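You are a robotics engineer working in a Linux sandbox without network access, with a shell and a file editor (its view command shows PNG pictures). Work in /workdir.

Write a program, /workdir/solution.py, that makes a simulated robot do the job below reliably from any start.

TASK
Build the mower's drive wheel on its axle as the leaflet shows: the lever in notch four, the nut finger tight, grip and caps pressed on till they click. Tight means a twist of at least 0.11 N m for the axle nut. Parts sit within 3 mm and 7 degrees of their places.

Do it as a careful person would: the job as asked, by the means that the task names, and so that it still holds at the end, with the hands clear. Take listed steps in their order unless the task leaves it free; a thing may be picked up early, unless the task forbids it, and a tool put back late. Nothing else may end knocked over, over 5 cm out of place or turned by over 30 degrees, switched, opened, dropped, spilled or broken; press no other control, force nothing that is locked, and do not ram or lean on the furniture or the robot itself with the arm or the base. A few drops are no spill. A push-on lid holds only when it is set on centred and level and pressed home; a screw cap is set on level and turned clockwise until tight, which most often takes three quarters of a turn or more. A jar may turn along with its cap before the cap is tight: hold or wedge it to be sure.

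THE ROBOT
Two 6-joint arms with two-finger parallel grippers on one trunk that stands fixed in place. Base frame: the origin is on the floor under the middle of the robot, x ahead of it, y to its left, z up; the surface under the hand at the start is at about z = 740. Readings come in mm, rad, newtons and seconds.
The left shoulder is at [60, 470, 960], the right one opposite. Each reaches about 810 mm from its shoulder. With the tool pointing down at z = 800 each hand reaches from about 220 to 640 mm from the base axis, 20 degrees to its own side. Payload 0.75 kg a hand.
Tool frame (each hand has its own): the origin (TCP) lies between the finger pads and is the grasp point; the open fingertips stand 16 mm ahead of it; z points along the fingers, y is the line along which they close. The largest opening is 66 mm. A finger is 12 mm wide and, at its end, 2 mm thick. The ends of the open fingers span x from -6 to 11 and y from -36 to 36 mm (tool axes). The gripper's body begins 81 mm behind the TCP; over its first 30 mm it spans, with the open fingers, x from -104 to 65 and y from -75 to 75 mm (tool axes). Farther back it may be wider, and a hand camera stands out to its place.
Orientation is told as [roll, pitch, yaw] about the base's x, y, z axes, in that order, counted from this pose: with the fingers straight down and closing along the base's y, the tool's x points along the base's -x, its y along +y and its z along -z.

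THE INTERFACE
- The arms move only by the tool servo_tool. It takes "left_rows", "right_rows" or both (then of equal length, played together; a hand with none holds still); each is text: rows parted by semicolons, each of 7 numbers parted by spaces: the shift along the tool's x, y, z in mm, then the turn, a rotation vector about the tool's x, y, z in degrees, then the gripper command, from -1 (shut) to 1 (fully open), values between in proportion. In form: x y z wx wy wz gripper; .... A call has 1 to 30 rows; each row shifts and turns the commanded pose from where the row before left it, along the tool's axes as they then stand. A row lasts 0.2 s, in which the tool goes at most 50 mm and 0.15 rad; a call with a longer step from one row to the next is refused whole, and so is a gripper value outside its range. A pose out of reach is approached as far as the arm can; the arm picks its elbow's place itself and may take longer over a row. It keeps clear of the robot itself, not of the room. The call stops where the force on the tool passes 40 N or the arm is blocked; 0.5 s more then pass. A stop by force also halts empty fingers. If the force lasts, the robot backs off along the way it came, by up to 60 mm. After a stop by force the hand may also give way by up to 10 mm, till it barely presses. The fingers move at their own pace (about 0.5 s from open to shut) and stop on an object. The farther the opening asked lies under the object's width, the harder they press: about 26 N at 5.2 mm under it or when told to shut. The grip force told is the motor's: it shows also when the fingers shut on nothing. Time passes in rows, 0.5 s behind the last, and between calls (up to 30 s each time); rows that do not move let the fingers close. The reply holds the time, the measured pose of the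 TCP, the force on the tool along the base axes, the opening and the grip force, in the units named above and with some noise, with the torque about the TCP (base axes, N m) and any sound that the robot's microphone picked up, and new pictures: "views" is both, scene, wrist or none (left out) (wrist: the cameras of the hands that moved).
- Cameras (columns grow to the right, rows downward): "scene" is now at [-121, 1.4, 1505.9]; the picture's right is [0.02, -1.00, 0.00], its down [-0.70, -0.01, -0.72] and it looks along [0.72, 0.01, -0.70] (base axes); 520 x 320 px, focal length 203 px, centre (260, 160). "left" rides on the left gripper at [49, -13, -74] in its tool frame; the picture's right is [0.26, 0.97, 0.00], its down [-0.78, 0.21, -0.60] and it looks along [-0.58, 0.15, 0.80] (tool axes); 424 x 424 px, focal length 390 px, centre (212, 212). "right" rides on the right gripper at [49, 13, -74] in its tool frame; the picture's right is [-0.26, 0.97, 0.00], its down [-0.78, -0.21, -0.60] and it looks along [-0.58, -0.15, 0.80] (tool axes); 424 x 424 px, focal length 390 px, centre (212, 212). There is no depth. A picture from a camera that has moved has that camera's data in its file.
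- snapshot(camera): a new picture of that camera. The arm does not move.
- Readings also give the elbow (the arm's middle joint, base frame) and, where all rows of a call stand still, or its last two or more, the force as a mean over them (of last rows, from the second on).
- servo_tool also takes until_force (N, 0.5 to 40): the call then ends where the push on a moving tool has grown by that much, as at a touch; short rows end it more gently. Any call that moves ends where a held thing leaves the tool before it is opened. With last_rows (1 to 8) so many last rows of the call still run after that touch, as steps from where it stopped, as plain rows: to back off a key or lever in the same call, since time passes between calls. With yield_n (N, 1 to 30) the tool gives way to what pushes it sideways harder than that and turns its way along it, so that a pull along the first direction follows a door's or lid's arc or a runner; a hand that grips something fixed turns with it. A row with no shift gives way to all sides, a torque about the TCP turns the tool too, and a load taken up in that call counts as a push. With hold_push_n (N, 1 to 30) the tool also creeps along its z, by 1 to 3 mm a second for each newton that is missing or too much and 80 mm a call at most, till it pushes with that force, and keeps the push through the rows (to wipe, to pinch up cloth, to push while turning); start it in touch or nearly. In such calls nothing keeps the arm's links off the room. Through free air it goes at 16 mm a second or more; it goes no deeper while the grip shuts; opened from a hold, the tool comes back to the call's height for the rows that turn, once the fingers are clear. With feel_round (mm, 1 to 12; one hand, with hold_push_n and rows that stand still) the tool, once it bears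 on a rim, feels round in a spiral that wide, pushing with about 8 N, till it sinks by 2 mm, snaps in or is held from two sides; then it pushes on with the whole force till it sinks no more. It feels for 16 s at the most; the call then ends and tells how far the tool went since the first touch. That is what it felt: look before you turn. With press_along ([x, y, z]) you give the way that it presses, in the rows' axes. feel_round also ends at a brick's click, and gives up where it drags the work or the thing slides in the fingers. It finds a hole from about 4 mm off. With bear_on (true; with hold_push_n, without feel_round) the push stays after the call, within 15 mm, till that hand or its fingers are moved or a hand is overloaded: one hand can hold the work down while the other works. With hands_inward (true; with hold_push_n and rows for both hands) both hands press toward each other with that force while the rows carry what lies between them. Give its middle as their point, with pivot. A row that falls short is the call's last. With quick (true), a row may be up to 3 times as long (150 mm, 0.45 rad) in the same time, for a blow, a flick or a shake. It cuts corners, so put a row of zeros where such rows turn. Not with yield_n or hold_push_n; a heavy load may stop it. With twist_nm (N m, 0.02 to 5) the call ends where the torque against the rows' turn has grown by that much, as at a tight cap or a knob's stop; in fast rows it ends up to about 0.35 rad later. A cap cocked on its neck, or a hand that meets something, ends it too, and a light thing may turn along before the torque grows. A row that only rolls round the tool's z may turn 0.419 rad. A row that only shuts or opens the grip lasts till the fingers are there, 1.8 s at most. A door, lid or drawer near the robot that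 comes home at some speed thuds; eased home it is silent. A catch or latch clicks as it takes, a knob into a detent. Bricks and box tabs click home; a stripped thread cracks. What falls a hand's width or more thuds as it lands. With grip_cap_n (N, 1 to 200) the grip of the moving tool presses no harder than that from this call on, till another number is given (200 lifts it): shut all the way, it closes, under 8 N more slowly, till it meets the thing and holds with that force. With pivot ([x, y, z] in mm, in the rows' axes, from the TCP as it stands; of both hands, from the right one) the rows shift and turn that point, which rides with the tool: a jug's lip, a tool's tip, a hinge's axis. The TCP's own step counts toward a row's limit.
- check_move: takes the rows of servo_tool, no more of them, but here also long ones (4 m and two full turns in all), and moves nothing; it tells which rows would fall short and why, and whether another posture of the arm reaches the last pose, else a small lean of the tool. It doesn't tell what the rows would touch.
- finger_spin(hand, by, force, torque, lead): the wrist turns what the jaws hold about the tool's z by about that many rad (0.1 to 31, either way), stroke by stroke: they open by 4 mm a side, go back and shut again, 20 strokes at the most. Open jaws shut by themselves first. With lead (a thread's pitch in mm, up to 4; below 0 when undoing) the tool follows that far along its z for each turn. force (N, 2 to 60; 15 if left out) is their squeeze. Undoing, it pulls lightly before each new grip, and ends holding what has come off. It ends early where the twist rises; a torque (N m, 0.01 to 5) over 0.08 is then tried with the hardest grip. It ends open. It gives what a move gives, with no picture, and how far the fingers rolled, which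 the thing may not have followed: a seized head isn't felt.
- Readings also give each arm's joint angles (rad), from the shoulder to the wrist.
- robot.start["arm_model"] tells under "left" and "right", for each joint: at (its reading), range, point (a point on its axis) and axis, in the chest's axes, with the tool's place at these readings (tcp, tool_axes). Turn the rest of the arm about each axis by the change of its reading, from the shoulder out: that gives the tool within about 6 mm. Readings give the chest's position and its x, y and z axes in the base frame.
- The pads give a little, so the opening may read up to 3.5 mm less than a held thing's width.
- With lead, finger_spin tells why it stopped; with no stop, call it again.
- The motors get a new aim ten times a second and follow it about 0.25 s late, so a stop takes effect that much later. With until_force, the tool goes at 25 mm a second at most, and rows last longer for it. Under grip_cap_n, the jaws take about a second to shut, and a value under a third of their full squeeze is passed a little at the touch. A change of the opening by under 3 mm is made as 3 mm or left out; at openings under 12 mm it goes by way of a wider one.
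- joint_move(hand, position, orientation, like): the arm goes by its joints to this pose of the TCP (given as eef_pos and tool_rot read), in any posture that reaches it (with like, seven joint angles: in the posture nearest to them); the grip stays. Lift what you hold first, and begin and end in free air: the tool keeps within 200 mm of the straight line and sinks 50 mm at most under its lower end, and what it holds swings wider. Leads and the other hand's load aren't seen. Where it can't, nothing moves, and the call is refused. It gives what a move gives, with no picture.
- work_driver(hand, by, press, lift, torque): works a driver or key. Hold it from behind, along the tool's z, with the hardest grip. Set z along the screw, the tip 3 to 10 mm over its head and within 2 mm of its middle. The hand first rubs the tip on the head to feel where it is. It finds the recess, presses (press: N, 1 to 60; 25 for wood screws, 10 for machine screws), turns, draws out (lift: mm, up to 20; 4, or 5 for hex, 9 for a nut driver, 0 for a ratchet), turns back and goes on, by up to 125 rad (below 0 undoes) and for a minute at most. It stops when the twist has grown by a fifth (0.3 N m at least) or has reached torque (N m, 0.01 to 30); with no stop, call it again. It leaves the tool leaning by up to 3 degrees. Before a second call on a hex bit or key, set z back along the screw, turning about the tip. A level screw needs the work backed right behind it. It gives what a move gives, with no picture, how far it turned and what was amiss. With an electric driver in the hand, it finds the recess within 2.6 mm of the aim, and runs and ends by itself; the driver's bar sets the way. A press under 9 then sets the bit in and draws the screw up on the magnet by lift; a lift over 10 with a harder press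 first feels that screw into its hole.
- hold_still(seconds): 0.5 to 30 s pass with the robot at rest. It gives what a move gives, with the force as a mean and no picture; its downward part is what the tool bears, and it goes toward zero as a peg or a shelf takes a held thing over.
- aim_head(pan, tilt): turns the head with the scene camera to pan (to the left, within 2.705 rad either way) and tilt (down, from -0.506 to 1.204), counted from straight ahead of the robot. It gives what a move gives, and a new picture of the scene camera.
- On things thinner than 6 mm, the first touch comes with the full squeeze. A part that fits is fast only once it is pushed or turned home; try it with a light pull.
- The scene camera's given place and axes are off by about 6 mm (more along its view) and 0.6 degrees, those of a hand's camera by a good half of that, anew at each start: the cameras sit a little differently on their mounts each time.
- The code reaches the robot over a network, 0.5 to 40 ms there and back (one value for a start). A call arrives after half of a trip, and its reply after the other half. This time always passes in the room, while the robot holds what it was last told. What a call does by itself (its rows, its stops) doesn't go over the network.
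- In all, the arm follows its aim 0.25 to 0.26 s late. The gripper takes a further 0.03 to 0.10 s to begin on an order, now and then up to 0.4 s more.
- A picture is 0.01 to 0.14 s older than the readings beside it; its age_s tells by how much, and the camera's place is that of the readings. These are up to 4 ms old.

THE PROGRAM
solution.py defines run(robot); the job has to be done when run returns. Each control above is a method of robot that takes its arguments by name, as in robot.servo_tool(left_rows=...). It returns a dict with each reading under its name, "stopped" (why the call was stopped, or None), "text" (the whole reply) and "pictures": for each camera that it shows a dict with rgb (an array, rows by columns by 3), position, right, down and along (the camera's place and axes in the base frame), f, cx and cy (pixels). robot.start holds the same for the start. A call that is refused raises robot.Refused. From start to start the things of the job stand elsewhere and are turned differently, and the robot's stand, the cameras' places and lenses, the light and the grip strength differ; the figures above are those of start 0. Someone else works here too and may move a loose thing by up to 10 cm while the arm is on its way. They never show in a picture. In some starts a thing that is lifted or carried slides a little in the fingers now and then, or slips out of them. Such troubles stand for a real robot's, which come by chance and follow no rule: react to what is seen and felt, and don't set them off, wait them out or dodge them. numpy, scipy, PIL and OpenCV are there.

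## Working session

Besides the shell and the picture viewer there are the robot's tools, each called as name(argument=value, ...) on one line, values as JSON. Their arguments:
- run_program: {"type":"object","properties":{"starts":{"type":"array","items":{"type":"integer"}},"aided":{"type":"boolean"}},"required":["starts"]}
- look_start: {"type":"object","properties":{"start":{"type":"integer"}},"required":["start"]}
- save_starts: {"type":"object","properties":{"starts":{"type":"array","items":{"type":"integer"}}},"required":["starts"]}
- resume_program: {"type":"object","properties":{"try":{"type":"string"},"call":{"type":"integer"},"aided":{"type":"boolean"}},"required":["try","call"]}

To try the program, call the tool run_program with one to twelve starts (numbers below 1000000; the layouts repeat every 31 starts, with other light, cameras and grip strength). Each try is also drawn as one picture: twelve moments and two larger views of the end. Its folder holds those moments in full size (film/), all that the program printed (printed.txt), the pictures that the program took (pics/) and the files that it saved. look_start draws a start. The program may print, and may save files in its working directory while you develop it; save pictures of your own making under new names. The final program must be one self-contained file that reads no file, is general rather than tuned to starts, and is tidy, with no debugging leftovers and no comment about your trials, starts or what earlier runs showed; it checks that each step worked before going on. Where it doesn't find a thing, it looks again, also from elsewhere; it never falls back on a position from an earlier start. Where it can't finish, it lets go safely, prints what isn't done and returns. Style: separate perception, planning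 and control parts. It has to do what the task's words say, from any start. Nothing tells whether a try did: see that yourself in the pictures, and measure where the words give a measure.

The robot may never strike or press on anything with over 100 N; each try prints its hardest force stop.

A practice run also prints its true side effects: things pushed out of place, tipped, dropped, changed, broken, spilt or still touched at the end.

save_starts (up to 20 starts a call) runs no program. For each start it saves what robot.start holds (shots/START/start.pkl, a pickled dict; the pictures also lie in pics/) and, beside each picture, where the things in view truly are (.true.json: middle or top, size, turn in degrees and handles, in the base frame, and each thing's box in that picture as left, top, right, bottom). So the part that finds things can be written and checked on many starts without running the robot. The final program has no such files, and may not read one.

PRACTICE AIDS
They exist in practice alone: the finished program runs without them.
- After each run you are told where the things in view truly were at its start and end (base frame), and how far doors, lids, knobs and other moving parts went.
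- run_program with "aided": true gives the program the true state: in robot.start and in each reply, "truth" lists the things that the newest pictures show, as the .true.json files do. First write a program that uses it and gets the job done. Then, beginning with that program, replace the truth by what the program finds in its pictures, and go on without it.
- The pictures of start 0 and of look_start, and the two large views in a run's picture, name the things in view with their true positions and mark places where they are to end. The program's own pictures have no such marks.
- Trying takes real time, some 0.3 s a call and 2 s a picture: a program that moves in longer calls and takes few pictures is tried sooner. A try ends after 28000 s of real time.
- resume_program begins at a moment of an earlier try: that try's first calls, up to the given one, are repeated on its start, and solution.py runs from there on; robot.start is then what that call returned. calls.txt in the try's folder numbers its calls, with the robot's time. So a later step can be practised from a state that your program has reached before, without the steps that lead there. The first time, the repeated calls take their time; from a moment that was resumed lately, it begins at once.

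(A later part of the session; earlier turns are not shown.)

```bash
cd /workdir && cat src/00_head.py src/05_kin.py src/10_solids.py
```

```text
"""Builds the mower's drive wheel on its axle, step by step as the leaflet shows.

Units are mm, rad and N. Poses are 4 x 4 matrices. The parts of this file:
geometry, shapes, perception, planning, control, and the job itself.
"""
import math
from dataclasses import dataclass, field
from functools import cached_property

import cv2
import numpy as np
from scipy.spatial import ConvexHull

TABLE = 740.0
UP = np.array([0.0, 0.0, 1.0])
HANDS = ("left", "right")


# ====================================================================== geometry

def norm(v):
    return float(np.linalg.norm(v))


def unit(v):
    v = np.asarray(v, float)
    return v / np.maximum(np.linalg.norm(v, axis=-1, keepdims=True), 1e-12)


def wrap(angle, period=2 * math.pi):
    return (angle + period / 2) % period - period / 2


def rotation(vector):
    return cv2.Rodrigues(np.array(vector, float))[0]


def rotvec(R):
    skew = np.array([R[2, 1] - R[1, 2], R[0, 2] - R[2, 0], R[1, 0] - R[0, 1]]) / 2
    sine, cosine = norm(skew), (np.trace(R) - 1) / 2
    if sine < 1e-4 and cosine < 0:
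        return cv2.Rodrigues(np.ascontiguousarray(R))[0].ravel()
    return skew * (math.atan2(sine, cosine) / sine if sine > 1e-12 else 1.0)


def turn_z(angle):
    return rotation([0, 0, angle])


def pose(position=(0, 0, 0), R=None):
    T = np.eye(4)
    T[:3, 3] = position
    if R is not None:
        T[:3, :3] = R
    return T


def inverse(T):
    return pose(-T[:3, :3].T @ T[:3, 3], T[:3, :3].T)


def carry(T, points):
    return np.asarray(points, float) @ T[:3, :3].T + T[:3, 3]


def nudged(T, step):
    """T shifted by step[:3] and turned about its own origin by step[3:]."""
    return pose(T[:3, 3] + step[:3], rotation(step[3:]) @ T[:3, :3])


def offset(T, origin):
    """The step that takes the pose origin to T."""
    return np.r_[T[:3, 3] - origin[:3, 3], rotvec(T[:3, :3] @ origin[:3, :3].T)]


def shifted(T, shift):
    return pose(T[:3, 3] + shift, T[:3, :3])


def heading(T):
    return math.atan2(T[1, 0], T[0, 0])


def angle_between(a, b):
    return math.acos(min(1.0, max(-1.0, float(unit(a) @ unit(b)))))


def swing(a, b):
    """The shortest rotation that takes direction a to direction b."""
    return rotation(unit(np.cross(a, b)) * angle_between(a, b))


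def arc(radius, first, last, count, centre=(0, 0)):
    angles = np.radians(np.linspace(first, last, count))
    return np.c_[np.cos(angles), np.sin(angles)] * radius + centre


def turn_y(angle):
    c, s = math.cos(angle), math.sin(angle)
    return np.array([[c, 0, s], [0, 1, 0], [-s, 0, c]])


def tool_axes(yaw, lean=0.0):
    """Fingers down, closing level; `lean` swings the fingertips toward the heading `yaw`."""
    return turn_z(yaw) @ turn_y(math.pi - lean)


class Linkage:
    """Kinematics of one arm: yaw, two pitch joints and a roll-pitch-roll wrist. Zero points straight up."""

    def __init__(self, model, chest):
        point, at = np.array(model["point"], float), model["at"]
        self.shoulder = np.round(point[1] + chest)
        upper = point[3] - point[1]
        self.upper, self.fore = norm(upper), norm(point[5] - point[3])
        self.hand = norm(np.array(model["tcp"]) - point[5])
        self.crank = math.atan2(math.hypot(upper[0], upper[1]) * math.copysign(1, upper[:2] @ (point[5] - point[1])[:2]),
                                upper[2]) - at[1]
        self.limits = np.array(model["range"], float)[[0, 1, 3, 4, 5, 6]]

    def chain(self, q):
        """The tool's pose, and a point on each joint's axis with that axis."""
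        base = turn_z(q[0])
        fore = base @ turn_y(q[1] + q[2])
        rolled = fore @ turn_z(q[3])
        R = rolled @ turn_y(q[4]) @ turn_z(q[5])
        elbow = self.shoulder + base @ turn_y(q[1] + self.crank)[:, 2] * self.upper
        wrist = elbow + fore[:, 2] * self.fore
        points = np.array([self.shoulder, self.shoulder, elbow, wrist, wrist, wrist])
        axes = np.array([UP, base[:, 1], base[:, 1], fore[:, 2], rolled[:, 1], R[:, 2]])
        return pose(wrist + R[:, 2] * self.hand, R), points, axes

    def tool(self, q):
        return self.chain(q)[0]

    def rates(self, q):
        T, points, axes = self.chain(q)
        return np.vstack([np.cross(axes, T[:3, 3] - points).T, axes.T])

    def joints(self, T):
        """The joint angles for a tool pose; beyond reach, those of the stretched arm."""
        x, y, z = T[:3, 3] - T[:3, 2] * self.hand - self.shoulder
        out = math.hypot(x, y)
        bend = math.acos(min(1.0, (out * out + z * z - self.upper ** 2 - self.fore ** 2) / (2 * self.upper * self.fore)))
        raised = math.atan2(out, z) - math.atan2(self.fore * math.sin(bend), self.upper + self.fore * math.cos(bend))
        yaw = math.atan2(y, x)
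        M = (turn_z(yaw) @ turn_y(raised + bend)).T @ T[:3, :3]
        return np.array([yaw, raised - self.crank, bend + self.crank, math.atan2(M[1, 2], M[0, 2]),
                         math.acos(min(1.0, max(-1.0, M[2, 2]))), math.atan2(M[2, 1], -M[2, 0])])


# ====================================================================== shapes

NEAR = 0.35


def line_samples(a, b, spacing):
    count = max(1, int(norm(b - a) / spacing + 0.3))
    share = (np.arange(count)[:, None] + 0.5) / count
    return a + (b - a) * share, np.tile(unit(b - a), (count, 1))


def circle_samples(centre, radius, spacing):
    count = int(np.clip(2 * math.pi * radius / spacing, 10, 120))
    angles = np.arange(count) * 2 * math.pi / count
    c, s = np.cos(angles), np.sin(angles)
    return centre + radius * np.c_[c, s, 0 * c], np.c_[-s, c, 0 * c]


class Turned:
    """A solid of revolution about an upright axis, from its (radius, height) profile.

    The profile's corners listed in `faint` give no edges.
    """

    def __init__(self, profile, at=(0, 0), faint=()):
        self.profile = np.array(profile, float)
        self.at = np.array([at[0], at[1], 0.0])
        self.faint = faint

    def edges(self, eye, spacing):
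        found = [circle_samples(self.at + z * UP, r, spacing)
                 for i, (r, z) in enumerate(self.profile) if r > 0 and i not in self.faint]
        eye = eye - self.at
        away, bearing = math.hypot(eye[0], eye[1]), math.atan2(eye[1], eye[0])
        for (r0, z0), (r1, z1) in zip(self.profile, self.profile[1:]):
            if z1 - z0 < 1.5:
                continue
            cosine = (r0 + (r1 - r0) / (z1 - z0) * (eye[2] - z0)) / max(away, 1e-6)
            if abs(cosine) < 1:
                for side in (-1, 1):
                    angle = bearing + side * math.acos(cosine)
                    out = np.array([math.cos(angle), math.sin(angle), 0.0])
                    found.append(line_samples(self.at + out * r0 + z0 * UP,
                                              self.at + out * r1 + z1 * UP, spacing))
        return found

    def hit(self, origin, ray):
        """How far each ray goes till it meets the solid."""
        o, d = (origin - self.at)[:, None, :], ray[:, None, :]
        (r0, z0), (r1, z1) = self.profile[:-1].T, self.profile[1:].T
        dr, dz = r1 - r0, np.where(abs(z1 - z0) < 1e-3, 1e-3, z1 - z0)
        base, rate = r0 + dr / dz * (o[..., 2] - z0), dr / dz * d[..., 2]
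        a = d[..., 0] ** 2 + d[..., 1] ** 2 - rate ** 2
        b = o[..., 0] * d[..., 0] + o[..., 1] * d[..., 1] - base * rate
        c = o[..., 0] ** 2 + o[..., 1] ** 2 - base ** 2
        a, square = np.where(abs(a) < 1e-12, 1e-12, a), b * b - a * c
        nearest = np.full(len(ray), np.inf)
        for sign in (-1, 1):
            t = (-b + sign * np.sqrt(np.maximum(square, 0))) / a
            share = (o[..., 2] + t * d[..., 2] - z0) / dz
            real = (square > 0) & (t > NEAR) & (share >= 0) & (share <= 1)
            nearest = np.minimum(nearest, np.where(real, t, np.inf).min(1))
        return nearest


class Slab:
    """A flat piece between two heights, from its outline and its round holes (x, y, radius)."""

    GRAIN = 0.2

    def __init__(self, outline, low, high, holes=(), underside=True):
        self.outline, self.low, self.high = np.array(outline, float), low, high
        self.holes = holes
        self.levels = (low, high) if underside else (high,)
        self.corner = self.outline.min(0) - 1
        size = np.ceil((self.outline.max(0) + 1 - self.corner) / self.GRAIN).astype(int)
        self.mask = np.zeros(size[::-1], np.uint8)
        cv2.fillPoly(self.mask, [np.round((self.outline - self.corner) / self.GRAIN).astype(np.int32)], 1)
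        for x, y, r in holes:
            centre = np.round(((x, y) - self.corner) / self.GRAIN).astype(int)
            cv2.circle(self.mask, tuple(centre.tolist()), round(r / self.GRAIN), 0, -1)
        self.mask = cv2.erode(self.mask, np.ones((3, 3), np.uint8))

    def edges(self, eye, spacing):
        ring = np.vstack([self.outline, self.outline[:1]])
        way = np.r_[0, np.cumsum(np.linalg.norm(np.diff(ring, axis=0), axis=1))]
        count = max(12, int(way[-1] / spacing))
        at = (np.arange(count) + 0.5) * way[-1] / count
        side = np.searchsorted(way, at) - 1
        along = unit(np.diff(ring, axis=0))[side]
        points = ring[side] + along * (at - way[side])[:, None]
        found = []
        for z in self.levels:
            found.append((np.c_[points, np.full(count, z)], np.c_[along, np.zeros(count)]))
            found += [circle_samples(np.array([x, y, z]), r, spacing) for x, y, r in self.holes]
        if len(self.outline) <= 8:
            found += [line_samples(np.r_[p, self.low], np.r_[p, self.high], spacing) for p in self.outline]
        return found

    def hit(self, origin, ray):
        rise = np.where(abs(ray[:, 2]) < 1e-3, 1e-3, ray[:, 2])
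        levels = np.linspace(self.low + 0.02, self.high - 0.02, 3 + int(self.high - self.low))
        t = (levels - origin[:, 2:]) / rise[:, None]
        cell = np.round((origin[:, None, :2] + t[..., None] * ray[:, None, :2] - self.corner) / self.GRAIN)
        cell = np.clip(cell, 0, np.array(self.mask.shape[::-1]) - 1).astype(int)
        solid = (self.mask[cell[..., 1], cell[..., 0]] > 0) & (t > NEAR)
        return np.where(solid, t, np.inf).min(1)


class Wedge:
    """The convex hull of some corners; `lines` are the pairs of corners that show as edges."""

    def __init__(self, corners, lines=()):
        self.corners, self.lines = np.array(corners, float), lines
        self.faces = ConvexHull(self.corners).equations

    def edges(self, eye, spacing):
        return [line_samples(self.corners[a], self.corners[b], spacing) for a, b in self.lines]

    def hit(self, origin, ray):
        outside = origin @ self.faces[:, :3].T + self.faces[:, 3] + 0.05
        rate = ray @ self.faces[:, :3].T
        t = -outside / np.where(abs(rate) < 1e-9, 1e-9, rate)
        enter = np.maximum(np.where(rate < 0, t, -np.inf).max(1), NEAR)
        leave = np.where(rate >= 0, t, np.inf).min(1)
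        return np.where(enter < leave, enter, np.inf)


class Shape:
    """Solids that move together."""

    def __init__(self, *solids):
        self.solids = solids

    def hit(self, T, origin, ray):
        origin = carry(inverse(T), np.broadcast_to(origin, ray.shape))
        ray = ray @ T[:3, :3]
        return np.min([solid.hit(origin, ray) for solid in self.solids], axis=0)

    def edges(self, T, eye, spacing):
        """Points on the shape's edges as seen from the eye, and their tangents, in its own frame."""
        eye = carry(inverse(T), eye)
        found = [edge for solid in self.solids for edge in solid.edges(eye, spacing)]
        return np.vstack([e[0] for e in found]), np.vstack([e[1] for e in found])
```

```bash
cd /workdir && cat src/20_fit.py src/50_arm.py
```

```text
# ====================================================================== perception: pictures and edge fits

def sample(image, pixels):
    """The image at any array of pixel places, interpolated."""
    flat = (pixels.reshape(-1, 2) - 0.5).astype(np.float32)
    rows = -(-len(flat) // 1024)
    grid = np.resize(flat, (rows, 1024, 2))
    values = cv2.remap(image, grid, None, cv2.INTER_LINEAR, borderMode=cv2.BORDER_REPLICATE)
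    return values.reshape(rows * 1024, -1)[:len(flat)].reshape(pixels.shape[:-1] + image.shape[2:])


class View:
    """A picture with the pose of its camera, and the bodies (shape, pose) known to stand in the way."""

    def __init__(self, picture, camera=None, screens=()):
        self.rgb = np.asarray(picture["rgb"])
        self.focal = float(picture["f"])
        self.centre = np.array([picture["cx"], picture["cy"]], float)
        self.size = np.array(self.rgb.shape[1::-1])
        self.camera = camera_pose(picture) if camera is None else camera
        self.screens = list(screens)
        self.tone = cv2.GaussianBlur(np.sqrt(self.rgb.astype(np.float32) + 6), (0, 0), 0.6)

    @cached_property
    def edge_maps(self):
        """How well each pixel passes for an edge, for eight directions of its normal."""
        gx, gy = (cv2.Sobel(self.tone, cv2.CV_32F, dx, 1 - dx, scale=0.19) for dx in (1, 0))
        xx, xy, yy = (gx * gx).sum(2), (gx * gy).sum(2), (gy * gy).sum(2)
        maps = []
        for angle in np.arange(8) * math.pi / 8:
            c, s = math.cos(angle), math.sin(angle)
            across, along = c * c * xx + 2 * c * s * xy + s * s * yy, s * s * xx - 2 * c * s * xy + c * c * yy
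            maps.append(cv2.GaussianBlur(across / (across + 4 * along + 0.5 ** 2), (0, 0), 1.0))
        return np.array(maps)

    @property
    def eye(self):
        return self.camera[:3, 3]

    def project(self, points):
        local = carry(inverse(self.camera), points)
        return local[..., :2] / np.maximum(local[..., 2:], 1.0) * self.focal + self.centre

    def rays(self, pixels):
        flat = (np.asarray(pixels, float) - self.centre) / self.focal
        return unit(np.concatenate([flat, np.ones_like(flat[..., :1])], -1) @ self.camera[:3, :3].T)

    def on_level(self, pixels, height):
        rays = self.rays(pixels)
        return self.eye + rays * (height - self.eye[2]) / np.minimum(rays[..., 2:], -1e-3)

    def framed(self, pixels, margin=3):
        return ((pixels > margin) & (pixels < self.size - margin)).all(-1)

    def sees(self, points, bodies=()):
        """Which points are in the picture and hidden by no known body."""
        shown = self.framed(self.project(points))
        way = self.eye - points
        reach, ray = np.linalg.norm(way, axis=1), unit(way)
        for shape, T in list(bodies) + self.screens:
            if shown.any():
                shown[shown] = shape.hit(T, points[shown], ray[shown]) > reach[shown] - 15
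        return shown

    def normals(self, points, tangents):
        along = unit(self.project(points + 0.05 * tangents) - self.project(points))
        return np.stack([-along[..., 1], along[..., 0]], -1)

    def contrast(self, pixels, normals, steps):
        """The colour step across each edge sample, at each of `steps` pixels along its normal."""
        line = np.r_[steps[0] - 1, steps[0] - 0.5, steps, steps[-1] + 0.5, steps[-1] + 1]
        places = pixels[:, None] + line[:, None] * normals[:, None]
        aside = np.c_[normals[:, 1], -normals[:, 0]][:, None]
        tone = sum(sample(self.tone, places + k * aside) for k in (-1.2, 0, 1.2)) / 3
        return np.linalg.norm(tone[:, 3:-1] - tone[:, 1:-3], axis=-1)


def camera_pose(picture):
    axes = np.array([picture["right"], picture["down"], picture["along"]], float).T
    left, _, right = np.linalg.svd(axes)
    return pose(picture["position"], left @ right)


@dataclass
class Fit:
    """A pose found in a picture. `support` is the share of the shape's edges that the picture bears out."""
    pose: np.ndarray
    support: float = 0.0
    count: int = 0
    weight: np.ndarray = field(default_factory=lambda: np.zeros((6, 6)))


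def visible_edges(view, shape, T, bodies=(), pitch=3.0):
    spacing = pitch * norm(view.eye - T[:3, 3]) / view.focal
    points, tangents = shape.edges(T, view.eye, spacing)
    shown = view.sees(carry(T, points), [(shape, T), *bodies])
    return points[shown], tangents[shown]


def match_edges(view, points, tangents, reach):
    """For each edge sample: its pixel, its normal, how far off the picture's edge lies, and that edge's worth."""
    pixels, normals = view.project(points), view.normals(points, tangents)
    steps = np.arange(-math.ceil(reach) - 1, math.ceil(reach) + 1.1, 0.5)
    contrast = view.contrast(pixels, normals, steps)
    left, middle, right = contrast[:, :-2], contrast[:, 1:-1], contrast[:, 2:]
    worth = middle ** 2 / (middle ** 2 + 0.45 ** 2) * ((middle >= left) & (middle > right))
    best = np.argmax(worth * middle ** 0.3 * np.exp(-0.5 * (steps[1:-1] / (0.6 * reach)) ** 2), axis=1)
    row = np.arange(len(points))
    left, middle, right = left[row, best], middle[row, best], right[row, best]
    gap = steps[1:-1][best] + 0.25 * np.clip((right - left) / np.maximum(2 * middle - left - right, 1e-6), -1, 1)
    return pixels, normals, gap, worth[row, best]


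def pixel_rates(view, points, normals, origin):
    """How fast each sample moves along its normal as the shape shifts, and turns about its origin."""
    local = carry(inverse(view.camera), points)
    slope = np.c_[normals, -(normals * local[:, :2]).sum(1) / local[:, 2]] * view.focal / local[:, 2:]
    slope = slope @ view.camera[:3, :3].T
    return np.c_[slope, np.cross(points - origin, slope)]


def weights(*spread):
    return np.diag(1 / np.array(spread, float) ** 2)


def fit_edges(view, shape, start, prior, expected=None, bodies=(), reaches=(5, 3, 2, 1.5)):
    """Moves a shape from `start` onto the picture's edges; `prior` weighs its offset from `expected`."""
    T, expected = start, start if expected is None else expected
    for reach in reaches:
        own, own_tangents = visible_edges(view, shape, T, bodies)
        if len(own) < 12:
            return Fit(start)
        for _ in range(3):
            points = carry(T, own)
            _, normals, gap, worth = match_edges(view, points, own_tangents @ T[:3, :3].T, reach)
            rates = pixel_rates(view, points, normals, T[:3, 3])
            step = np.zeros(6)
            for _ in range(3):
                trust = worth / (1 + ((gap - rates @ step) / (0.35 * reach)) ** 2) / (0.9 * reach) ** 2
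                weight = rates.T @ (rates * trust[:, None])
                step = np.linalg.solve(weight + prior, rates.T @ (trust * gap) - prior @ offset(T, expected))
            T = nudged(T, step)
    support = float(np.mean(worth * np.exp(-0.5 * ((gap - rates @ step) / 0.8) ** 2)))
    return Fit(T, support, len(own), weight)


def seek(view, shape, T, radius, bodies=(), stride=2):
    """The shape slid across the picture, by up to `radius` pixels, to where its edges match best."""
    own, tangents = visible_edges(view, shape, T, bodies, pitch=4.0)
    if len(own) < 12:
        return T
    thin = slice(None, None, 1 + len(own) // 400)
    points, tangents = carry(T, own[thin]), tangents[thin] @ T[:3, :3].T
    pixels, normals = view.project(points).astype(int), view.normals(points, tangents)
    way = np.round(np.arctan2(normals[:, 1], normals[:, 0]) * 8 / math.pi).astype(int) % 8
    span = int(radius // stride) * stride
    maps = np.pad(view.edge_maps, ((0, 0), (span, span), (span, span)), constant_values=0.15)
    score = sum(maps[w, v:v + 2 * span + 1:stride, u:u + 2 * span + 1:stride] for w, (u, v) in zip(way, pixels))
    shifts = np.arange(-span, span + 1, stride)
    score = score * (1 - 0.12 * (shifts[:, None] ** 2 + shifts ** 2) / radius ** 2)
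    row, column = np.unravel_index(np.argmax(score), score.shape)
    middle = pixels.mean(0)
    R = swing(view.rays(middle), view.rays(middle + (shifts[column], shifts[row])))
    return shifted(T, (R - np.eye(3)) @ (points.mean(0) - view.eye))


# ====================================================================== control: the arms

OPENING = 66.0


class Trouble(Exception):
    """A step did not work out; the message says what was seen or felt."""


def read_pose(reading, side):
    roll, pitch, yaw = reading[side + "_tool_rot"]
    return pose(reading[side + "_eef_pos"], turn_z(yaw) @ turn_y(pitch) @ rotation([roll, 0, 0]) @ turn_y(math.pi))


def eased(length, step):
    """Shares of a way, from rest to rest, with no step longer than `step`."""
    count = max(1, math.ceil(length / step))
    speeds = np.minimum(1, (np.minimum(np.arange(count + 2), np.arange(count + 2)[::-1]) + 1) / 2)
    return np.cumsum(speeds) / speeds.sum() if count > 1 else np.array([1.0])


class Arm:
    """One arm. Poses are true ones: the readings corrected by the calibration.

    The joints stop short of their aim, so each aim is led by a margin that is learnt for both directions.
    """

    SLACK = np.array([0.0025, 0.017, 0.006, 0.003, 0.0045, 0.0025])

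    def __init__(self, rig, side):
        self.rig, self.side = rig, side
        start = rig.reading
        self.linkage = Linkage(start["arm_model"][side], np.array(start["chest position"]))
        self.aim = read_pose(start, side)
        self.trim = np.zeros(6)
        self.mount = inverse(self.aim) @ camera_pose(start["pictures"][side])
        self.lead = np.array([-self.SLACK, self.SLACK])
        self.way = np.zeros(6)
        self.opening = OPENING

    @property
    def read_joints(self):
        return self.linkage.joints(read_pose(self.rig.reading, self.side))

    @property
    def joints(self):
        return self.read_joints + self.trim

    @property
    def tool(self):
        return self.linkage.tool(self.joints)

    @property
    def width(self):
        return float(self.rig.reading[self.side + "_gripper_width"])

    def play(self, aims, rest=0, **options):
        """Sends the aims as rows, then `rest` rows that stand still. True unless the robot stopped the move."""
        steps, last = [], self.aim
        for aim in aims:
            step = offset(aim, last)
            count = max(1, math.ceil(max(norm(step[:3]) / 48, norm(step[3:]) / 0.145)))
            steps += [nudged(last, step * (i + 1) / count) for i in range(count)]
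            last = aim
        steps += [last] * rest
        for first in range(0, len(steps), 30):
            rows = []
            for aim in steps[first:first + 30]:
                step = inverse(self.aim) @ aim
                numbers = np.r_[step[:3, 3], np.degrees(rotvec(step[:3, :3])), 2 * self.opening / OPENING - 1]
                rows.append(" ".join(f"{n:.4f}" for n in numbers))
                self.aim = aim
            if self.rig.call("servo_tool", **{self.side + "_rows": ";".join(rows)}, **options)["stopped"]:
                self.take_over()
                return False
        return True

    def take_over(self):
        """After a stop the robot aims at where the tool stands."""
        self.aim, self.way = read_pose(self.rig.reading, self.side), np.zeros(6)

    def follow(self, goals, free=True, rest=1, **options):
        """Takes the joints through the goals. In free air the margins are learnt from where they end."""
        start = turning = self.joints
        aims, margin = [], self.linkage.joints(self.aim) - self.read_joints
        for goal in goals:
            change = goal - turning
            moves = (change * self.way > 0) | (abs(change) > 0.0012)
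            self.way = np.where(moves, np.sign(change), self.way)
            turning = np.where(moves, goal, turning)
            margin = np.where(moves, np.where(self.way > 0, self.lead[1], self.lead[0]), margin)
            aims.append(self.linkage.tool(turning - self.trim + margin))
        if not self.play(aims, rest, **options):
            return False
        if free:
            miss = np.clip(turning - self.joints, -0.02, 0.02) * (abs(self.joints - start) > 0.004)
            self.lead += miss * np.array([np.where(self.way < 0, 0.5, 0.2), np.where(self.way > 0, 0.5, 0.2)])
        return True

    def slide(self, goal, step=12.0, **options):
        """A straight move."""
        start = self.tool
        change = offset(goal, start)
        shares = eased(max(norm(change[:3]), norm(change[3:]) * 200), step)
        return self.follow([self.linkage.joints(nudged(start, change * s)) for s in shares], **options)

    def sweep(self, goal, step=40.0, **options):
        """A move by the joints."""
        start = self.joints
        change = self.linkage.joints(goal) - start
        length = np.max(abs(change) * (600, 600, 500, 330, 330, 300))
        return self.follow([start + change * s for s in eased(length, step)], **options)

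    def set_opening(self, opening, rest=3):
        self.opening = float(np.clip(opening, 0, OPENING))
        self.play([], rest)


class Rig:
    """The robot with its newest reading."""

    def __init__(self, robot):
        self.robot, self.reading = robot, robot.start
        self.arms = {side: Arm(self, side) for side in HANDS}

    def call(self, name, **arguments):
        self.reading = getattr(self.robot, name)(**arguments)
        return self.reading
```

```bash
cd /workdir && cat dev/lib.py dev/devtail.py dev/exp1.py dev/mb.py dev/mbp.py dev/data9.py
```

```text
import glob,pickle,json,sys,os,time
def load(upto=99):
    src=''.join(open(f).read() for f in sorted(glob.glob('/workdir/src/*.py')) if int(os.path.basename(f)[:2])<=upto)
    open('/tmp/_all.py','w').write(src)
    exec(compile(src,'/tmp/_all.py','exec'),sys._getframe(1).f_globals)
import numpy as np,cv2
np.set_printoptions(precision=2,suppress=True,linewidth=200)
def pic(path):
    c=json.load(open(path[:-4]+'.json'));c['rgb']=cv2.imread(path)[...,::-1].copy();return c
def draw(view,sets,k=2,box=None,gam=0.75):
    im=(255*(view.rgb[...,::-1]/255.)**gam).astype('u1')
    x0,y0,x1,y1=[int(v) for v in (box if box is not None else (0,0,im.shape[1],im.shape[0]))]
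    pad=400;im=cv2.copyMakeBorder(im,pad,pad,pad,pad,cv2.BORDER_CONSTANT)
    im=cv2.resize(im[y0+pad:y1+pad,x0+pad:x1+pad],None,fx=k,fy=k,interpolation=cv2.INTER_CUBIC)
    cols=[(255,255,0),(255,0,255),(0,255,0),(0,128,255)]
    for i,P in enumerate(sets):
        if len(P)==0: continue
        for u,v in (view.project(P)-[x0,y0])*k:
            if 0<=u<im.shape[1]-1 and 0<=v<im.shape[0]-1:
                im[int(v-.5):int(v-.5)+2,int(u-.5):int(u-.5)+2]=cols[i%4]
    return im
def tile(ims,cols,out='/workdir/v/b.png',scale=1):
    h=max(i.shape[0] for i in ims);w=max(i.shape[1] for i in ims)
    W=np.zeros((h*((len(ims)+cols-1)//cols),w*cols,3),'u1')
    for i,m in enumerate(ims): W[h*(i//cols):h*(i//cols)+m.shape[0],w*(i%cols):w*(i%cols)+m.shape[1]]=m
    if scale!=1: W=cv2.resize(W,None,fx=scale,fy=scale,interpolation=cv2.INTER_AREA)
    cv2.imwrite(out,W)

import pickle as _pk, traceback as _tb
np.set_printoptions(precision=2,suppress=True,linewidth=200)
LOG=[]
class Spy:
    def __init__(s,robot): s._r=robot;s.start=robot.start;s.Refused=robot.Refused;LOG.append(('start',{},robot.start));s.n=0
    def __getattr__(s,name):
        f=getattr(s._r,name)
        def g(**kw):
            r=f(**kw);s.n+=1;LOG.append((name,kw,r));return r
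        return g
def savelog(): _pk.dump(LOG,open('log.pkl','wb'))
def look_pose(arm,target,dist,yaw,lean):
    R=tool_axes(yaw,lean);c=arm.mount[:3,3]
    return pose(np.array(target)-R@(c-unit(c)*dist),R)
def ok(arm,T):
    q=arm.linkage.joints(T);return q[2]>.55 and q[4]>.3 and abs(q[5])<2.9 and q[4]<2.1 and q[1]<1.15
def run(robot):
    rig=Rig(Spy(robot));L,R=rig.arms['left'],rig.arms['right']
    T={t['name']:t for t in robot.start['truth']};s3=abs(T['drive wheel']['centre'][1]-174)<3
    L.sweep(pose([250,420,950],tool_axes(0)));R.sweep(pose([250,-420,950],tool_axes(0)))
    a=R if s3 else L;sg=1 if s3 else -1
    a.trim=np.array([-20,6,-7.6,-37.5,-25.3,3] if s3 else [-5,5,-6.6,11.3,-13.2,12])/1000
    def shot(tag):
        a.play([],1,views='wrist');LOG.append(('tag',tag,a.tool,a.width))
    a.sweep(pose([350,-560,850] if s3 else [420,400,850],tool_axes(0 if not s3 else -.8,-.2)))
    for w in(66,55,45,35,28,22,17,12,0,66):
        a.set_opening(w,5);shot('finger')
    things=[('sleeve',(272,-130,750),150),('bearing',(329,-269,745),150),('cap',(280,-620,745),170)] if s3 else [('nut',(358,236,745),150),('washer',(400,405,750),150),('sleeve',(370,123,750),150),('bearing',(412,56,745),150),('wheel',(588,306,770),290),('wheel',(588,306,785),170)]
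    for name,c,dist in things:
        d=np.array(c)-a.linkage.shoulder;az=math.atan2(d[1],d[0])
        a.sweep(pose(np.array(c)+[-60,0,130],tool_axes(az,.2)))
        for dy,lean in((0,-.45),(.5,0),(-.5,0.1),(0,.4)):
            P=look_pose(a,c,dist+(30 if lean>.3 else 0),az+dy,lean)
            if ok(a,P): a.sweep(P,rest=2);shot(name);print(name,offset(a.tool,P)[:3])
    # fine positioning test
    rng=np.random.default_rng(0)
    for lean in(0.0,.4):
      c=np.array([440,-120.,880] if s3 else [480,120,880.]);d=c-a.linkage.shoulder;az=math.atan2(d[1],d[0])
      for k in range(10):
        P=pose(c+rng.normal(size=3)*[8,8,2],tool_axes(az,lean));a.sweep(shifted(P,UP*50));a.slide(P)
        e=[offset(a.tool,P)[:3]]
        for i in range(3): a.slide(P);e.append(offset(a.tool,P)[:3])
        a.slide(shifted(P,-UP*10),step=4);e.append(offset(a.tool,P)[:3]+UP*10)
        e=np.array(e)@turn_z(az);print(lean,np.round(e,1).tolist(),(a.lead*1000).round().astype(int).tolist() if k%5==4 else '')
    savelog()
from lib import *
load(50)
def finger_mask(view):
    g=cv2.GaussianBlur(view.rgb,(0,0),1.5).astype(float)
    return g
class MaskScreen:
    def __init__(s,view,polys):
        s.v=view;m=np.zeros((424,424),'u1')
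        for p in polys: cv2.fillPoly(m,[np.array(p,'i4')],1)
        s.m=cv2.dilate(m,np.ones((9,9),'u1'))
    def hit(s,T,o,ray):
        px=np.clip(s.v.project(o).astype(int),0,423);return np.where(s.m[px[:,1],px[:,0]]>0,1.,np.inf)
def build(make,theta,views,poses,prior,iters=((6,4),(3,2),(2,1.5),(1.5,1.5),(1.5,1.2),(1.2,1.2)),fixed=(),sig=1.5,perview=False):
    names=[k for k in theta if k not in fixed];th0=dict(theta);exp=list(poses)
    for reaches in iters:
        n=len(names);H=np.eye(n)/sig**2;g=np.array([th0[k]-theta[k] for k in names])/sig**2;sup=[]
        for i,v in enumerate(views):
            if i==0 or perview:
                ex=(v,) if perview else ()
                sh=make(theta,*ex);shs=[make({**theta,k:theta[k]+1e-3},*ex) for k in names]
            f=fit_edges(v,sh,poses[i],prior,exp[i],reaches=reaches);T=poses[i]=f.pose;sup.append(f.support)
            sp=3*norm(v.eye-T[:3,3])/v.focal
            own,tg=sh.edges(T,v.eye,sp);vis=v.sees(carry(T,own),[(sh,T)])
            if vis.sum()<12: continue
            P=carry(T,own[vis]);px,nr,gap,w=match_edges(v,P,tg[vis]@T[:3,:3].T,reaches[-1])
            A=pixel_rates(v,P,nr,T[:3,3]);B=np.zeros((len(P),n))
            for j,s2 in enumerate(shs):
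                o2,_=s2.edges(T,v.eye,sp)
                if len(o2)==len(own): B[:,j]=np.clip((o2[vis]-own[vis])/1e-3,-300,300)@T[:3,:3].T*A[:,:3]@np.ones(3)
            w=w/(1+(gap/(0.35*reaches[-1]))**2)/(0.9*reaches[-1])**2
            AA=A.T@(A*w[:,None])+prior;AB=A.T@(B*w[:,None])
            H+=B.T@(B*w[:,None])-AB.T@np.linalg.solve(AA,AB);g+=B.T@(w*gap)-AB.T@np.linalg.solve(AA,A.T@(w*gap)-prior@offset(T,exp[i]))
        d=np.linalg.solve(H,g)*1.3
        for k,x in zip(names,d): theta[k]+=x
        print('support %.3f'%np.mean(sup),end='; ')
    print();print({k:round(float(v),2) for k,v in theta.items()})
    return poses,sup
def hull_of(circles,n=14):
    pts=[]
    for (x,y,r) in circles: pts.append(arc(r,0,360,n+1,(x,y))[:-1])
    pts=np.vstack(pts);return pts[ConvexHull(pts).vertices]
def plate_outline(t):
    a=math.radians(t['ca']);c=np.array([math.cos(a),math.sin(a)])*(t['R']-t['rc']);n=np.array([t['nx'],0.])
    d=c-n;ang=math.degrees(math.atan2(d[1],d[0])+math.acos((t['nr']-t['rc'])/norm(d)))
    return np.vstack([arc(t['R'],-t['ca'],t['ca'],11)[1:-1],arc(t['rc'],t['ca'],ang,6,c),arc(t['nr'],ang,360-ang,13,n),arc(t['rc'],-ang,-t['ca'],6,c*[1,-1])])
def fixture(t):
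    z=t['z'];px=t['px']
    S=[Slab(plate_outline(t),t['zb'],z),Slab([(t['y0'],-t['yw']),(t['y1'],-t['yw']),(t['y1'],t['yw']),(t['y0'],t['yw'])],0,t['yz'],underside=False)]
    for a in(-40,-24,-8,8,24,40):
        S.append(Turned([(t['gr'],z),(t['gr'],t['gz1']),(t['gr2'],t['gz']),(0,t['gz'])],at=arc(t['gR'],a*t['ga']/8,0,2)[0]))
    S.append(Turned([(t['ar'],z),(t['ar'],t['az1']),(t['ar2'],t['az2']),(t['ar2'],t['az3']),(t['ar3'],t['az']),(0,t['az'])]))
    S.append(Turned([(t['pr'],z),(t['pr'],t['pz1']),(t['pr2'],t['pz2']),(t['pr2'],t['pz3']),(t['pr3'],t['pz']),(0,t['pz'])],at=(px,0),faint=(0,)))
    S.append(Turned([(t['sr'],z),(t['sr'],t['sz']),(t['sr2'],t['sz']),(t['sr2'],z)],at=(px,0),faint=(3,)))
    return Shape(*S)
FIX=dict(R=116,ca=42,rc=12,nx=-45,nr=25,z=19,zb=14,y0=-88,y1=50,yw=60,yz=4,gr=4.5,gr2=3,gz1=24.5,gz=26.5,gR=103,ga=8,ar=6,ar2=5,ar3=4,az1=78,az2=79,az3=93,az=94,px=-40,pr=5.5,pr2=4.5,pr3=3.5,pz1=48,pz2=49,pz3=54,pz=55,sr=13,sr2=10.5,sz=24)
RP=[[(107,160),(121,187),(80,424),(0,424),(0,220)],[(350,101),(424,105),(424,270),(351,136)]]
if __name__=='__main__':
    P='/workdir/runs/004_start0/pics/'
    vs=[View(pic(P+k+'_right.png')) for k in('003','004','005','007','009','012','008','014')]
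    for v in vs: v.screens=[(MaskScreen(v,RP),None)]
    sh=fixture(FIX);pr=weights(15,15,15,.06,.06,.06);Ts=[]
    for v in vs:
        T=pose([398,-7,740],turn_z(-math.pi/2));T=seek(v,sh,T,50);T=fit_edges(v,sh,T,pr,reaches=(16,12,8,5,3)).pose;Ts.append(T)
    Ts,sup=build(fixture,FIX,vs,Ts,pr,fixed=('gR','yz','y1'),iters=((8,6),(6,4),(4,3),(3,2),(2,1.5),(1.5,1.5),(1.5,1.2),(1.2,1.2)),sig=3)
    print(np.array(sup));sh=fixture(FIX)
    tile([draw(v,[carry(T,visible_edges(v,sh,T)[0])],k=1.5) for v,T in zip(vs,Ts)][:6],3)
    pickle.dump(FIX,open('fix.pkl','wb'))
from mb import *
from data9 import tagged,CAL
from base import pose as rpose
def fingers(width):
    S=[]
    for sg in(-1,1):
        c=[(x,sg*(width/2+y),z) for z,xs,ys in((16.3,(-1.9,8.2),(0,1.8)),(-40,(-21.6,19.6),(5.2,25.7)),(-50,(-25,23.5),(6,27)),(-62,(-25,23.5),(7,27))) for x in xs for y in ys]
        S.append(Wedge(c))
    return Shape(*S)
V=tagged(3)+tagged(17)
h,trim,M=CAL[3];log,ql=pickle.load(open('/workdir/runs/007_start3/log.pkl','rb'));st=log[0][2]
L=Linkage(st['arm_model'][h],np.array(st['chest position']))
k=0
for e in log[1:]:
    r=e[2]
    if h in r.get('pictures',{}):
        k+=1
        if k>36 and k<60:
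            T=L.tool(L.joints(pose(*rpose(r,h)))+trim);v=View(r['pictures'][h],T@M);v.tool=T;v.width=66;v.truth=r['truth'];v.tag='p%d'%(k-37);V.append(v)
for v in V: v.screens=[(fingers(v.width),v.tool)]
def ring(t,top=True):
    return Turned([(t['r']-t['c'],0),(t['r'],t['c']),(t['r'],t['h']-t['c']),(t['r']-t['c'],t['h']),(t['b']+t['d'],t['h']),(t['b'],t['h']-t['d']),(t['b'],0),(t['r']-t['c'],0)],faint=(0,7))
def stand(t):
    return Shape(Turned([(t['R'],0),(t['R'],t['H']),(t['n'],t['H']),(t['n'],14),(t['p'],14),(t['p'],t['ph1']),(t['p2'],t['ph']),(0,t['ph'])],faint=(4,)),
        Turned([(t['r'],14),(t['r'],14+t['h']),(t['b'],14+t['h']),(t['b'],14),(t['r'],14)],faint=(3,4)))
def lever(t):
    a=math.degrees(math.asin(t['w']/t['r']))
    o=np.vstack([arc(t['r'],a,360-a,17),arc(t['w'],-90,90,9,(t['e'],0))])
    return Shape(Slab(o,0,t['h'],[(0,0,t['b'])]),Turned([(t['pr'],t['h']),(t['pr'],t['ph1']),(t['pr2'],t['ph']),(0,t['ph'])],at=(t['L'],0)))
def shield(t):
    return Shape(Slab(arc(t['R'],0,360,49)[:-1],0,t['t'],[(t['hx'],0,t['hr']),(0,0,t['b'])]),Turned([(t['r'],t['t']),(t['r'],t['h']),(t['b']+t['d'],t['h']),(t['b'],t['h']-t['d']),(t['b'],0)],faint=(4,)))
def gear(t):
    o=[]
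    for i in range(14):
        for r,w in((t['r0'],-t['w0']),(t['r1'],-t['w1']),(t['r'],-t['w2']),(t['r'],t['w2']),(t['r1'],t['w1']),(t['r0'],t['w0'])):
            o.append(turn_z(i*2*math.pi/14)[:2,:2]@[r,w])
    return Shape(Slab(o,0,t['h'],[(0,0,t['b'])]))
def cap(t): return Shape(Turned([(t['r']-t['c0'],0),(t['r'],t['c0']),(t['r'],t['h1']),(t['r2'],t['h']),(0,t['h'])]))
def grip(t): return Shape(Turned([(t['b'],15),(t['b'],t['d']),(t['b']+t['d'],0),(t['r']-t['c0'],0),(t['r'],t['c0']),(t['r'],t['h1']),(t['r2'],t['h']),(0,t['h'])],faint=(0,)))
def wheel(t): return Shape(Turned([(t['R']-6,0),(t['R'],6),(t['R'],t['z0']),(t['R1'],t['z1']),(t['ro'],t['z1']),(t['ro'],t['zr']),(t['ri'],t['zr']),(t['ri'],t['zw']),(t['hr'],t['zw']),(t['hr'],t['h']),(t['pr'],t['h']),(t['pr'],t['pz']),(t['b'],t['pz']),(t['b'],0)],faint=(0,1,3,4,13)))
def bearing(t): return Shape(Turned([(t['r'],0),(t['r'],t['h']-t['c']),(t['r']-t['c'],t['h']),(t['s1'],t['h']),(t['s0'],t['h']),(t['b']+t['d'],t['h']),(t['b'],t['h']-t['d']),(t['b'],0)]))
P={'lever':(lever,dict(r=14,w=8,e=135,h=6,b=6.6,pr=4.5,pr2=3.5,ph1=25,ph=26,L=135),['p0','p1','p2','p7'],(402,-586),28,[-64.5,0,0]),
'shield':(shield,dict(R=57,t=2,hx=-42,hr=11,b=6.6,r=11,h=15,d=.7),['p3','p4','p5','p10'],(572,-351),-67,0),
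'gear':(gear,dict(r0=11.3,w0=1.8,r1=14,w1=1.5,r=16,w2=.7,h=14,b=6.3),['p6','p7','p8','p21','p20'],(358,-471),-13,0),
'bushing':(lambda t:Shape(ring(t)),dict(r=10,c=.8,h=16,b=6.2,d=.8),['p9','p10','p11'],(458,-300),0,0),
'grip':(grip,dict(b=4.7,d=1,r=11,c0=1.5,h1=23,r2=7,h=28),['p12','p13','p14'],(459,-446),49,0),
'hubcap':(cap,dict(r=23,c0=.5,h1=34,r2=19.5,h=37),['p15','p16'],(594,-205),0,0),
'bronze':(stand,dict(R=17,H=3,n=8,p=5.3,p2=4.3,ph1=18,ph=19,r=12,h=3,b=6.2),['p20','p21','p22','p7','p6'],(305,-450),0,0),
'steel':(stand,dict(R=17,H=3,n=8,p=4.7,p2=3.8,ph1=17,ph=18,r=11,h=2,b=5.4),['washer'],(400,405),0,0),
'sleeve':(lambda t:Shape(ring(t)),dict(r=8.5,c=.5,h=20,b=6.6,d=.5),['sleeve'],None,0,0),
'bearing':(bearing,dict(r=14,h=9,c=.5,s1=12.2,s0=8.5,b=6.6,d=.5),['bearing'],None,0,0),
'cap':(cap,dict(r=8.5,c0=.5,h1=7,r2=7.5,h=8),['cap','finger'],None,0,0),
'nut':(lambda t:Shape(Slab(arc(t['r'],0,300,6),0,t['h'],[(0,0,t['b'])])),dict(r=9.8,h=10,b=5.3),['nut'],(358,236),177,0),
'wheel':(wheel,dict(R=93,z0=34,R1=86,z1=40,ro=61,zr=41,ri=58,zw=33,hr=18.5,h=46,pr=14.4,pz=38,b=9),['wheel'],(588,306),0,0)}
TN={'sleeve':'spacer sleeve','bearing':'ball bearing','cap':'pinion cap'}
ims=[]
for name in sys.argv[1:]:
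    mk,t,tags,xy,yaw,off=P[name];vs=[v for v in V if v.tag in tags]
    if name=='cap': vs=[v for v in vs if v.h=='right'];vs=vs[:1]+vs[-3:]
    sh=mk(t);Ts=[];print(name,len(vs))
    for v in vs:
        c=xy or min([x['centre'][:2] for x in v.truth if x['name']==TN[name]],key=lambda c:norm(v.project(np.r_[c,745.])-212))
        best=None
        for fl in((0,math.pi) if name in('lever','shield','grip') else np.arange(4)*.11 if name=='gear' else np.arange(4)*.26 if name=='nut' else (0,)):
            T=pose([*c,740],turn_z(math.radians(yaw)+fl))@pose(off)
            if name=='grip': T=T@pose([0,0,11],turn_y(math.pi/2))@pose([0,0,-14])
            T=seek(v,sh,T,30,stride=1);f=fit_edges(v,sh,T,weights(5,5,1,.01,.01,.1),reaches=(4,3,2))
            if best is None or f.support>best.support: best=f;bfl=fl
        Ts.append(best.pose);print('  ',v.tag,round(bfl,2),round(best.support,2),best.pose[:3,3],round(math.degrees(heading(best.pose)),1))
    Ts,sup=build(mk,t,vs,Ts,weights(1,1,1,.004,.004,.03),iters=((5,4),(4,3),(3,2),(2,1.5),(1.5,1.2),(1.2,1.2)),sig=3 if name=='wheel' else 1,fixed={'lever':('r',),'shield':('R',),'wheel':('h',),'hubcap':('r',),'grip':('r',)}.get(name,()))
    sh=mk(t)
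    for v,T in list(zip(vs,Ts))[-3:] if name=='wheel' else list(zip(vs,Ts))[1:3]:
        Q=carry(T,visible_edges(v,sh,T,pitch=4)[0]);px=v.project(Q);c=(px.min(0)+px.max(0))/2;r=int((px.max(0)-px.min(0)).max()/2+8)
        ims.append(draw(v,[Q],k=400/(2*r),box=(int(c[0])-r,int(c[1])-r,int(c[0])+r,int(c[1])+r)))
tile(ims,4)
from lib import *
load(50)
def mount_of(h,t,r):
    s=1 if h=='right' else -1
    R=np.array([[-0.2555*s,-0.7757,-0.577],[0.9668,-0.2053*s,-0.1522*s],[0,-0.5967,0.8025]]);u,_,v=np.linalg.svd(R)
    return pose([48.6,12.6*s,-74.3],u@v)@pose(t,rotation(np.radians(r)))
CAL={3:('right',np.array([-20,6,-7.6,-37.5,-25.3,3])/1000,mount_of('right',[1.4,-3.8,-1.0],[.18,0,-.2])),
     17:('left',np.array([-5,5,-6.6,11.3,-13.2,12])/1000,mount_of('left',[-6,1.6,7.4],[-.16,0,-.15]))}
def tagged(s,run='009'):
    h,trim,M=CAL[s];log=pickle.load(open(f'/workdir/runs/{run}_start{s}/log.pkl','rb'));out=[]
    for a,b in zip(log,log[1:]):
        if b[0]=='tag':
            v=View(a[2]['pictures'][h],b[2]@M);v.tool=b[2];v.width=b[3];v.tag=b[1];v.h=h;v.truth=a[2]['truth'];out.append(v)
    return out
if __name__=='__main__':
    from grid import grid
    ims=[]
    for s in(3,17):
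        V=[v for v in tagged(s) if v.tag=='finger'];print([v.width for v in V])
        ims+=[grid(V[i].rgb[...,::-1].copy(),k=1.1,step=40,gam=.5) for i in(0,3,5,8)]
    tile(ims,4)
```

View /workdir/start0/pics/000_scene.png

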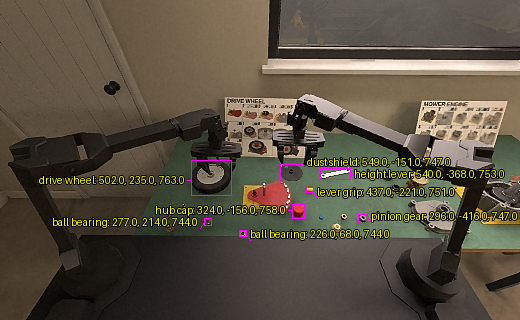

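```bash
cd /workdir && ls runs shots shots/0 shots/0/pics; cat shots/0/pics/*scene.true.json | head -c 5000; cat dev/err1.py
```

```text
runs:
002_start1
003_start0
004_start0
006_start3
006_start6
007_start17
007_start3
008_start17
008_start3
009_start17
009_start3

shots:
0
1
10
11
12
13
14
15
16
17
18
19
2
20
3
4
5
6
7
8
9

shots/0:
pics
start.pkl

shots/0/pics:
000_left.json
000_left.png
000_left.true.json
000_right.json
000_right.png
000_right.true.json
000_scene.json
000_scene.png
000_scene.true.json
{"time_s": 0.0, "things": [{"name": "height lever", "centre": [540.0, -368.0, 753.0], "size": [157.0, 28.0, 26.0], "yaw": -75.0, "tilt": 0, "foot_top_z": [740.0, 766.0], "box": [320, 168, 350, 179]}, {"name": "dust shield", "centre": [549.0, -151.0, 747.0], "size": [114.0, 114.0, 15.0], "yaw": -151.0, "tilt": 0, "foot_top_z": [740.0, 755.0], "box": [280, 164, 303, 181]}, {"name": "pinion gear", "centre": [296.0, -416.0, 747.0], "size": [32.0, 31.0, 14.0], "yaw": 118.0, "tilt": 0, "foot_top_z": [740.0, 754.0], "box": [358, 214, 367, 223]}, {"name": "ball bearing", "centre": [277.0, 214.0, 744.0], "size": [28.0, 28.0, 9.0], "yaw": 83.0, "tilt": 0, "foot_top_z": [740.0, 749.0], "box": [204, 218, 211, 225]}, {"name": "ball bearing", "centre": [226.0, 68.0, 744.0], "size": [28.0, 28.0, 9.0], "yaw": 42.0, "tilt": 0, "foot_top_z": [740.0, 749.0], "box": [239, 230, 246, 236]}, {"name": "spacer sleeve", "centre": [342.0, 323.0, 750.0], "size": [17.0, 17.0, 20.0], "yaw": 62.0, "tilt": 0, "foot_top_z": [740.0, 760.0]}, {"name": "drive wheel", "centre": [502.0, 235.0, 763.0], "size": [187.0, 187.0, 46.0], "yaw": 79.0, "tilt": 0, "foot_top_z": [740.0, 786.0], "box": [191, 160, 231, 195]}, {"name": "lever grip", "centre": [437.0, -221.0, 751.0], "size": [22.0, 22.0, 28.0], "yaw": -98.0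, "tilt": 90, "foot_top_z": [740.0, 762.0], "box": [306, 187, 313, 192]}, {"name": "pinion cap", "centre": [301.0, -250.0, 744.0], "size": [17.0, 17.0, 8.0], "yaw": 27.0, "tilt": 0, "foot_top_z": [740.0, 748.0]}, {"name": "hub cap", "centre": [324.0, -156.0, 758.0], "size": [46.0, 46.0, 37.0], "yaw": -170.0, "tilt": 0, "foot_top_z": [740.0, 777.0], "box": [292, 204, 304, 218]}]}from lib import *
load(20)
from base import Kin,joints,pose as rpose
from scipy.optimize import least_squares
data=pickle.load(open('fixposes.pkl','rb'))
def gather(run,h):
    log,ql=pickle.load(open(f'/workdir/runs/{run}/log.pkl','rb'))
    st=log[0][2];K=Kin(st['arm_model'][h],np.array(st['chest position']))
    D=[];prev=None
    for (hh,qc,qm,r) in ql:
        if hh!=h: continue
        if h in r.get('pictures',{}):
            c=camera_pose(r['pictures'][h])
            for n,cam,T,s in data:
                if run in n and norm(cam[:3,3]-c[:3,3])<0.2:
                    p,R=rpose(r,h);tool=pose(p,R);_,_,J=K.fk(qm,True)
                    D.append(dict(q=qm,qc=qc,dq=qm-prev,tool=tool,cam=cam,T=T,J=J,mount=inverse(tool)@cam,qr=joints(r,h)))
        prev=qm
    return K,D
def gtorque(K,q,masses=((0,.79,0),(1,.79,0),(2,.32,0),(3,.41,0),(4,.12,0),(5,.65,0))):
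    p,R,J=K.fk(q,True)
    Rr=np.eye(3);t=np.zeros(3);P=[]
    for i in range(6):
        P.append(Rr@K.pt[i]+t);Ri=rotation(K.ax[i]*(q[i]-K.q0[i]));t=t+Rr@(K.pt[i]-Ri@K.pt[i]);Rr=Rr@Ri
    com=[P[0],P[1]+0.7*(P[2]-P[1]),P[2]+.5*(P[3]-P[2]),P[3]+.5*(P[4]-P[3]),P[4]+.5*(P[5]-P[4]),P[5]+.15*(p-P[5])-R[:,0]*15]
    m=[0,.79,.32,.41,.12,.65];tau=np.zeros(6)
    for j in range(6):
        for k in range(j,6): tau[j]+=np.cross(com[k]-P[j],[0,0,-9.81*m[k]])@J[3:,j]/1000
    return tau
if __name__=='__main__':
  for run,h in(('007_start3','right'),('007_start17','left')):
    K,D=gather(run,h);print(run,len(D))
    print('mount',np.mean([d['mount'][:3,3] for d in D],0),np.std([d['mount'][:3,3] for d in D],0))
    print('ik-vs-read joints',np.mean([d['q']-d['qr'] for d in D],0)*1000,np.std([d['q']-d['qr'] for d in D],0)*1000)
    for d in D: d['tau']=gtorque(K,d['q'])
    print('tau',np.mean([d['tau'] for d in D],0),np.std([d['tau'] for d in D],0))
    for mode in('off','off+sag','off+sag+play','off+sag+play+dir'):
        def res(x,full=False):
            F=pose([x[0],x[1],740],turn_z(-math.pi/2+x[2]));r=[]
            for d in D:
                dq=x[10:16].copy()
                if 'sag' in mode: dq+=x[16:22]*d['tau']
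                if 'play' in mode: dq+=x[22:28]*np.tanh(d['tau']/0.05)
                if 'dir' in mode: dq+=x[28:34]*np.sign(d['dq'])
                cam=nudged(d['tool'],d['J']@dq)@d['mount']@pose(x[4:7],rotation(x[7:10]))
                rel=inverse(d['cam'])@d['T'];rel[:3,3]*=1+x[3]
                r.append(offset(cam@rel,F))
            r=np.array(r)
            if full: return r
            return np.r_[(r/[.5,.5,.5,.003,.003,.003]).ravel(),x[3]/.02,x[4:7]/4,x[7:10]/.006,x[10:16]/.05,x[16:]/.03]
        s=least_squares(res,np.r_[D[0]['T'][:2,3],np.zeros(32)]);x=s.x;r=res(x,True)
        print(mode,'rms',r[:,:3].std(0),np.degrees(r[:,3:].std(0)),'fix',x[:2],np.degrees(x[2]).round(2),'scale',x[3].round(4),'cam',x[4:7],np.degrees(x[7:10]))
        print('   off',x[10:16]*1000,'sag',x[16:22]*1000,'play',x[22:28]*1000,'dir',x[28:]*1000)
```

```bash
cd /workdir && cat sheet.py; ls runs/009_start17/pics | wc -l; ls runs/004_start0/pics | grep png | head -40; python3 sheet.py runs/009_start17 10 40 6 0.6
```

```text
import sys,glob,os
from PIL import Image, ImageDraw
def sheet(fs,out,cols=4,k=1,rot=True):
    S=int(424*k)
    W=Image.new('RGB',(S*cols,S*((len(fs)+cols-1)//cols)))
    for i,f in enumerate(fs):
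        im=Image.open(f).convert('RGB')
        if im.width==424 and rot: im=im.rotate(180)
        im=im.resize((S,int(S*im.height/im.width)),Image.LANCZOS)
        ImageDraw.Draw(im).text((3,3),os.path.basename(f),fill=(255,255,0))
        W.paste(im,(S*(i%cols),S*(i//cols)))
    W.save(out)
if __name__=='__main__':
    fs=sorted(glob.glob(sys.argv[1]+'/pics/*.png'))
    a,b=int(sys.argv[2]),int(sys.argv[3])
    sheet(fs[a:b],'/workdir/v/b.png',int(sys.argv[4]) if len(sys.argv)>4 else 4,float(sys.argv[5]) if len(sys.argv)>5 else 1)
62
000_left.png
000_right.png
000_scene.png
002_right.png
002_scene.png
003_right.png
004_right.png
005_right.png
007_right.png
008_right.png
009_right.png
011_right.png
012_right.png
014_right.png
015_right.png
016_right.png
018_right.png
019_right.png
020_right.png
021_right.png
023_right.png
024_right.png
026_right.png
027_right.png
028_right.png
029_right.png
031_right.png
033_left.png
035_left.png
036_left.png
037_left.png
039_left.png
040_left.png
041_left.png
042_scene.png
```

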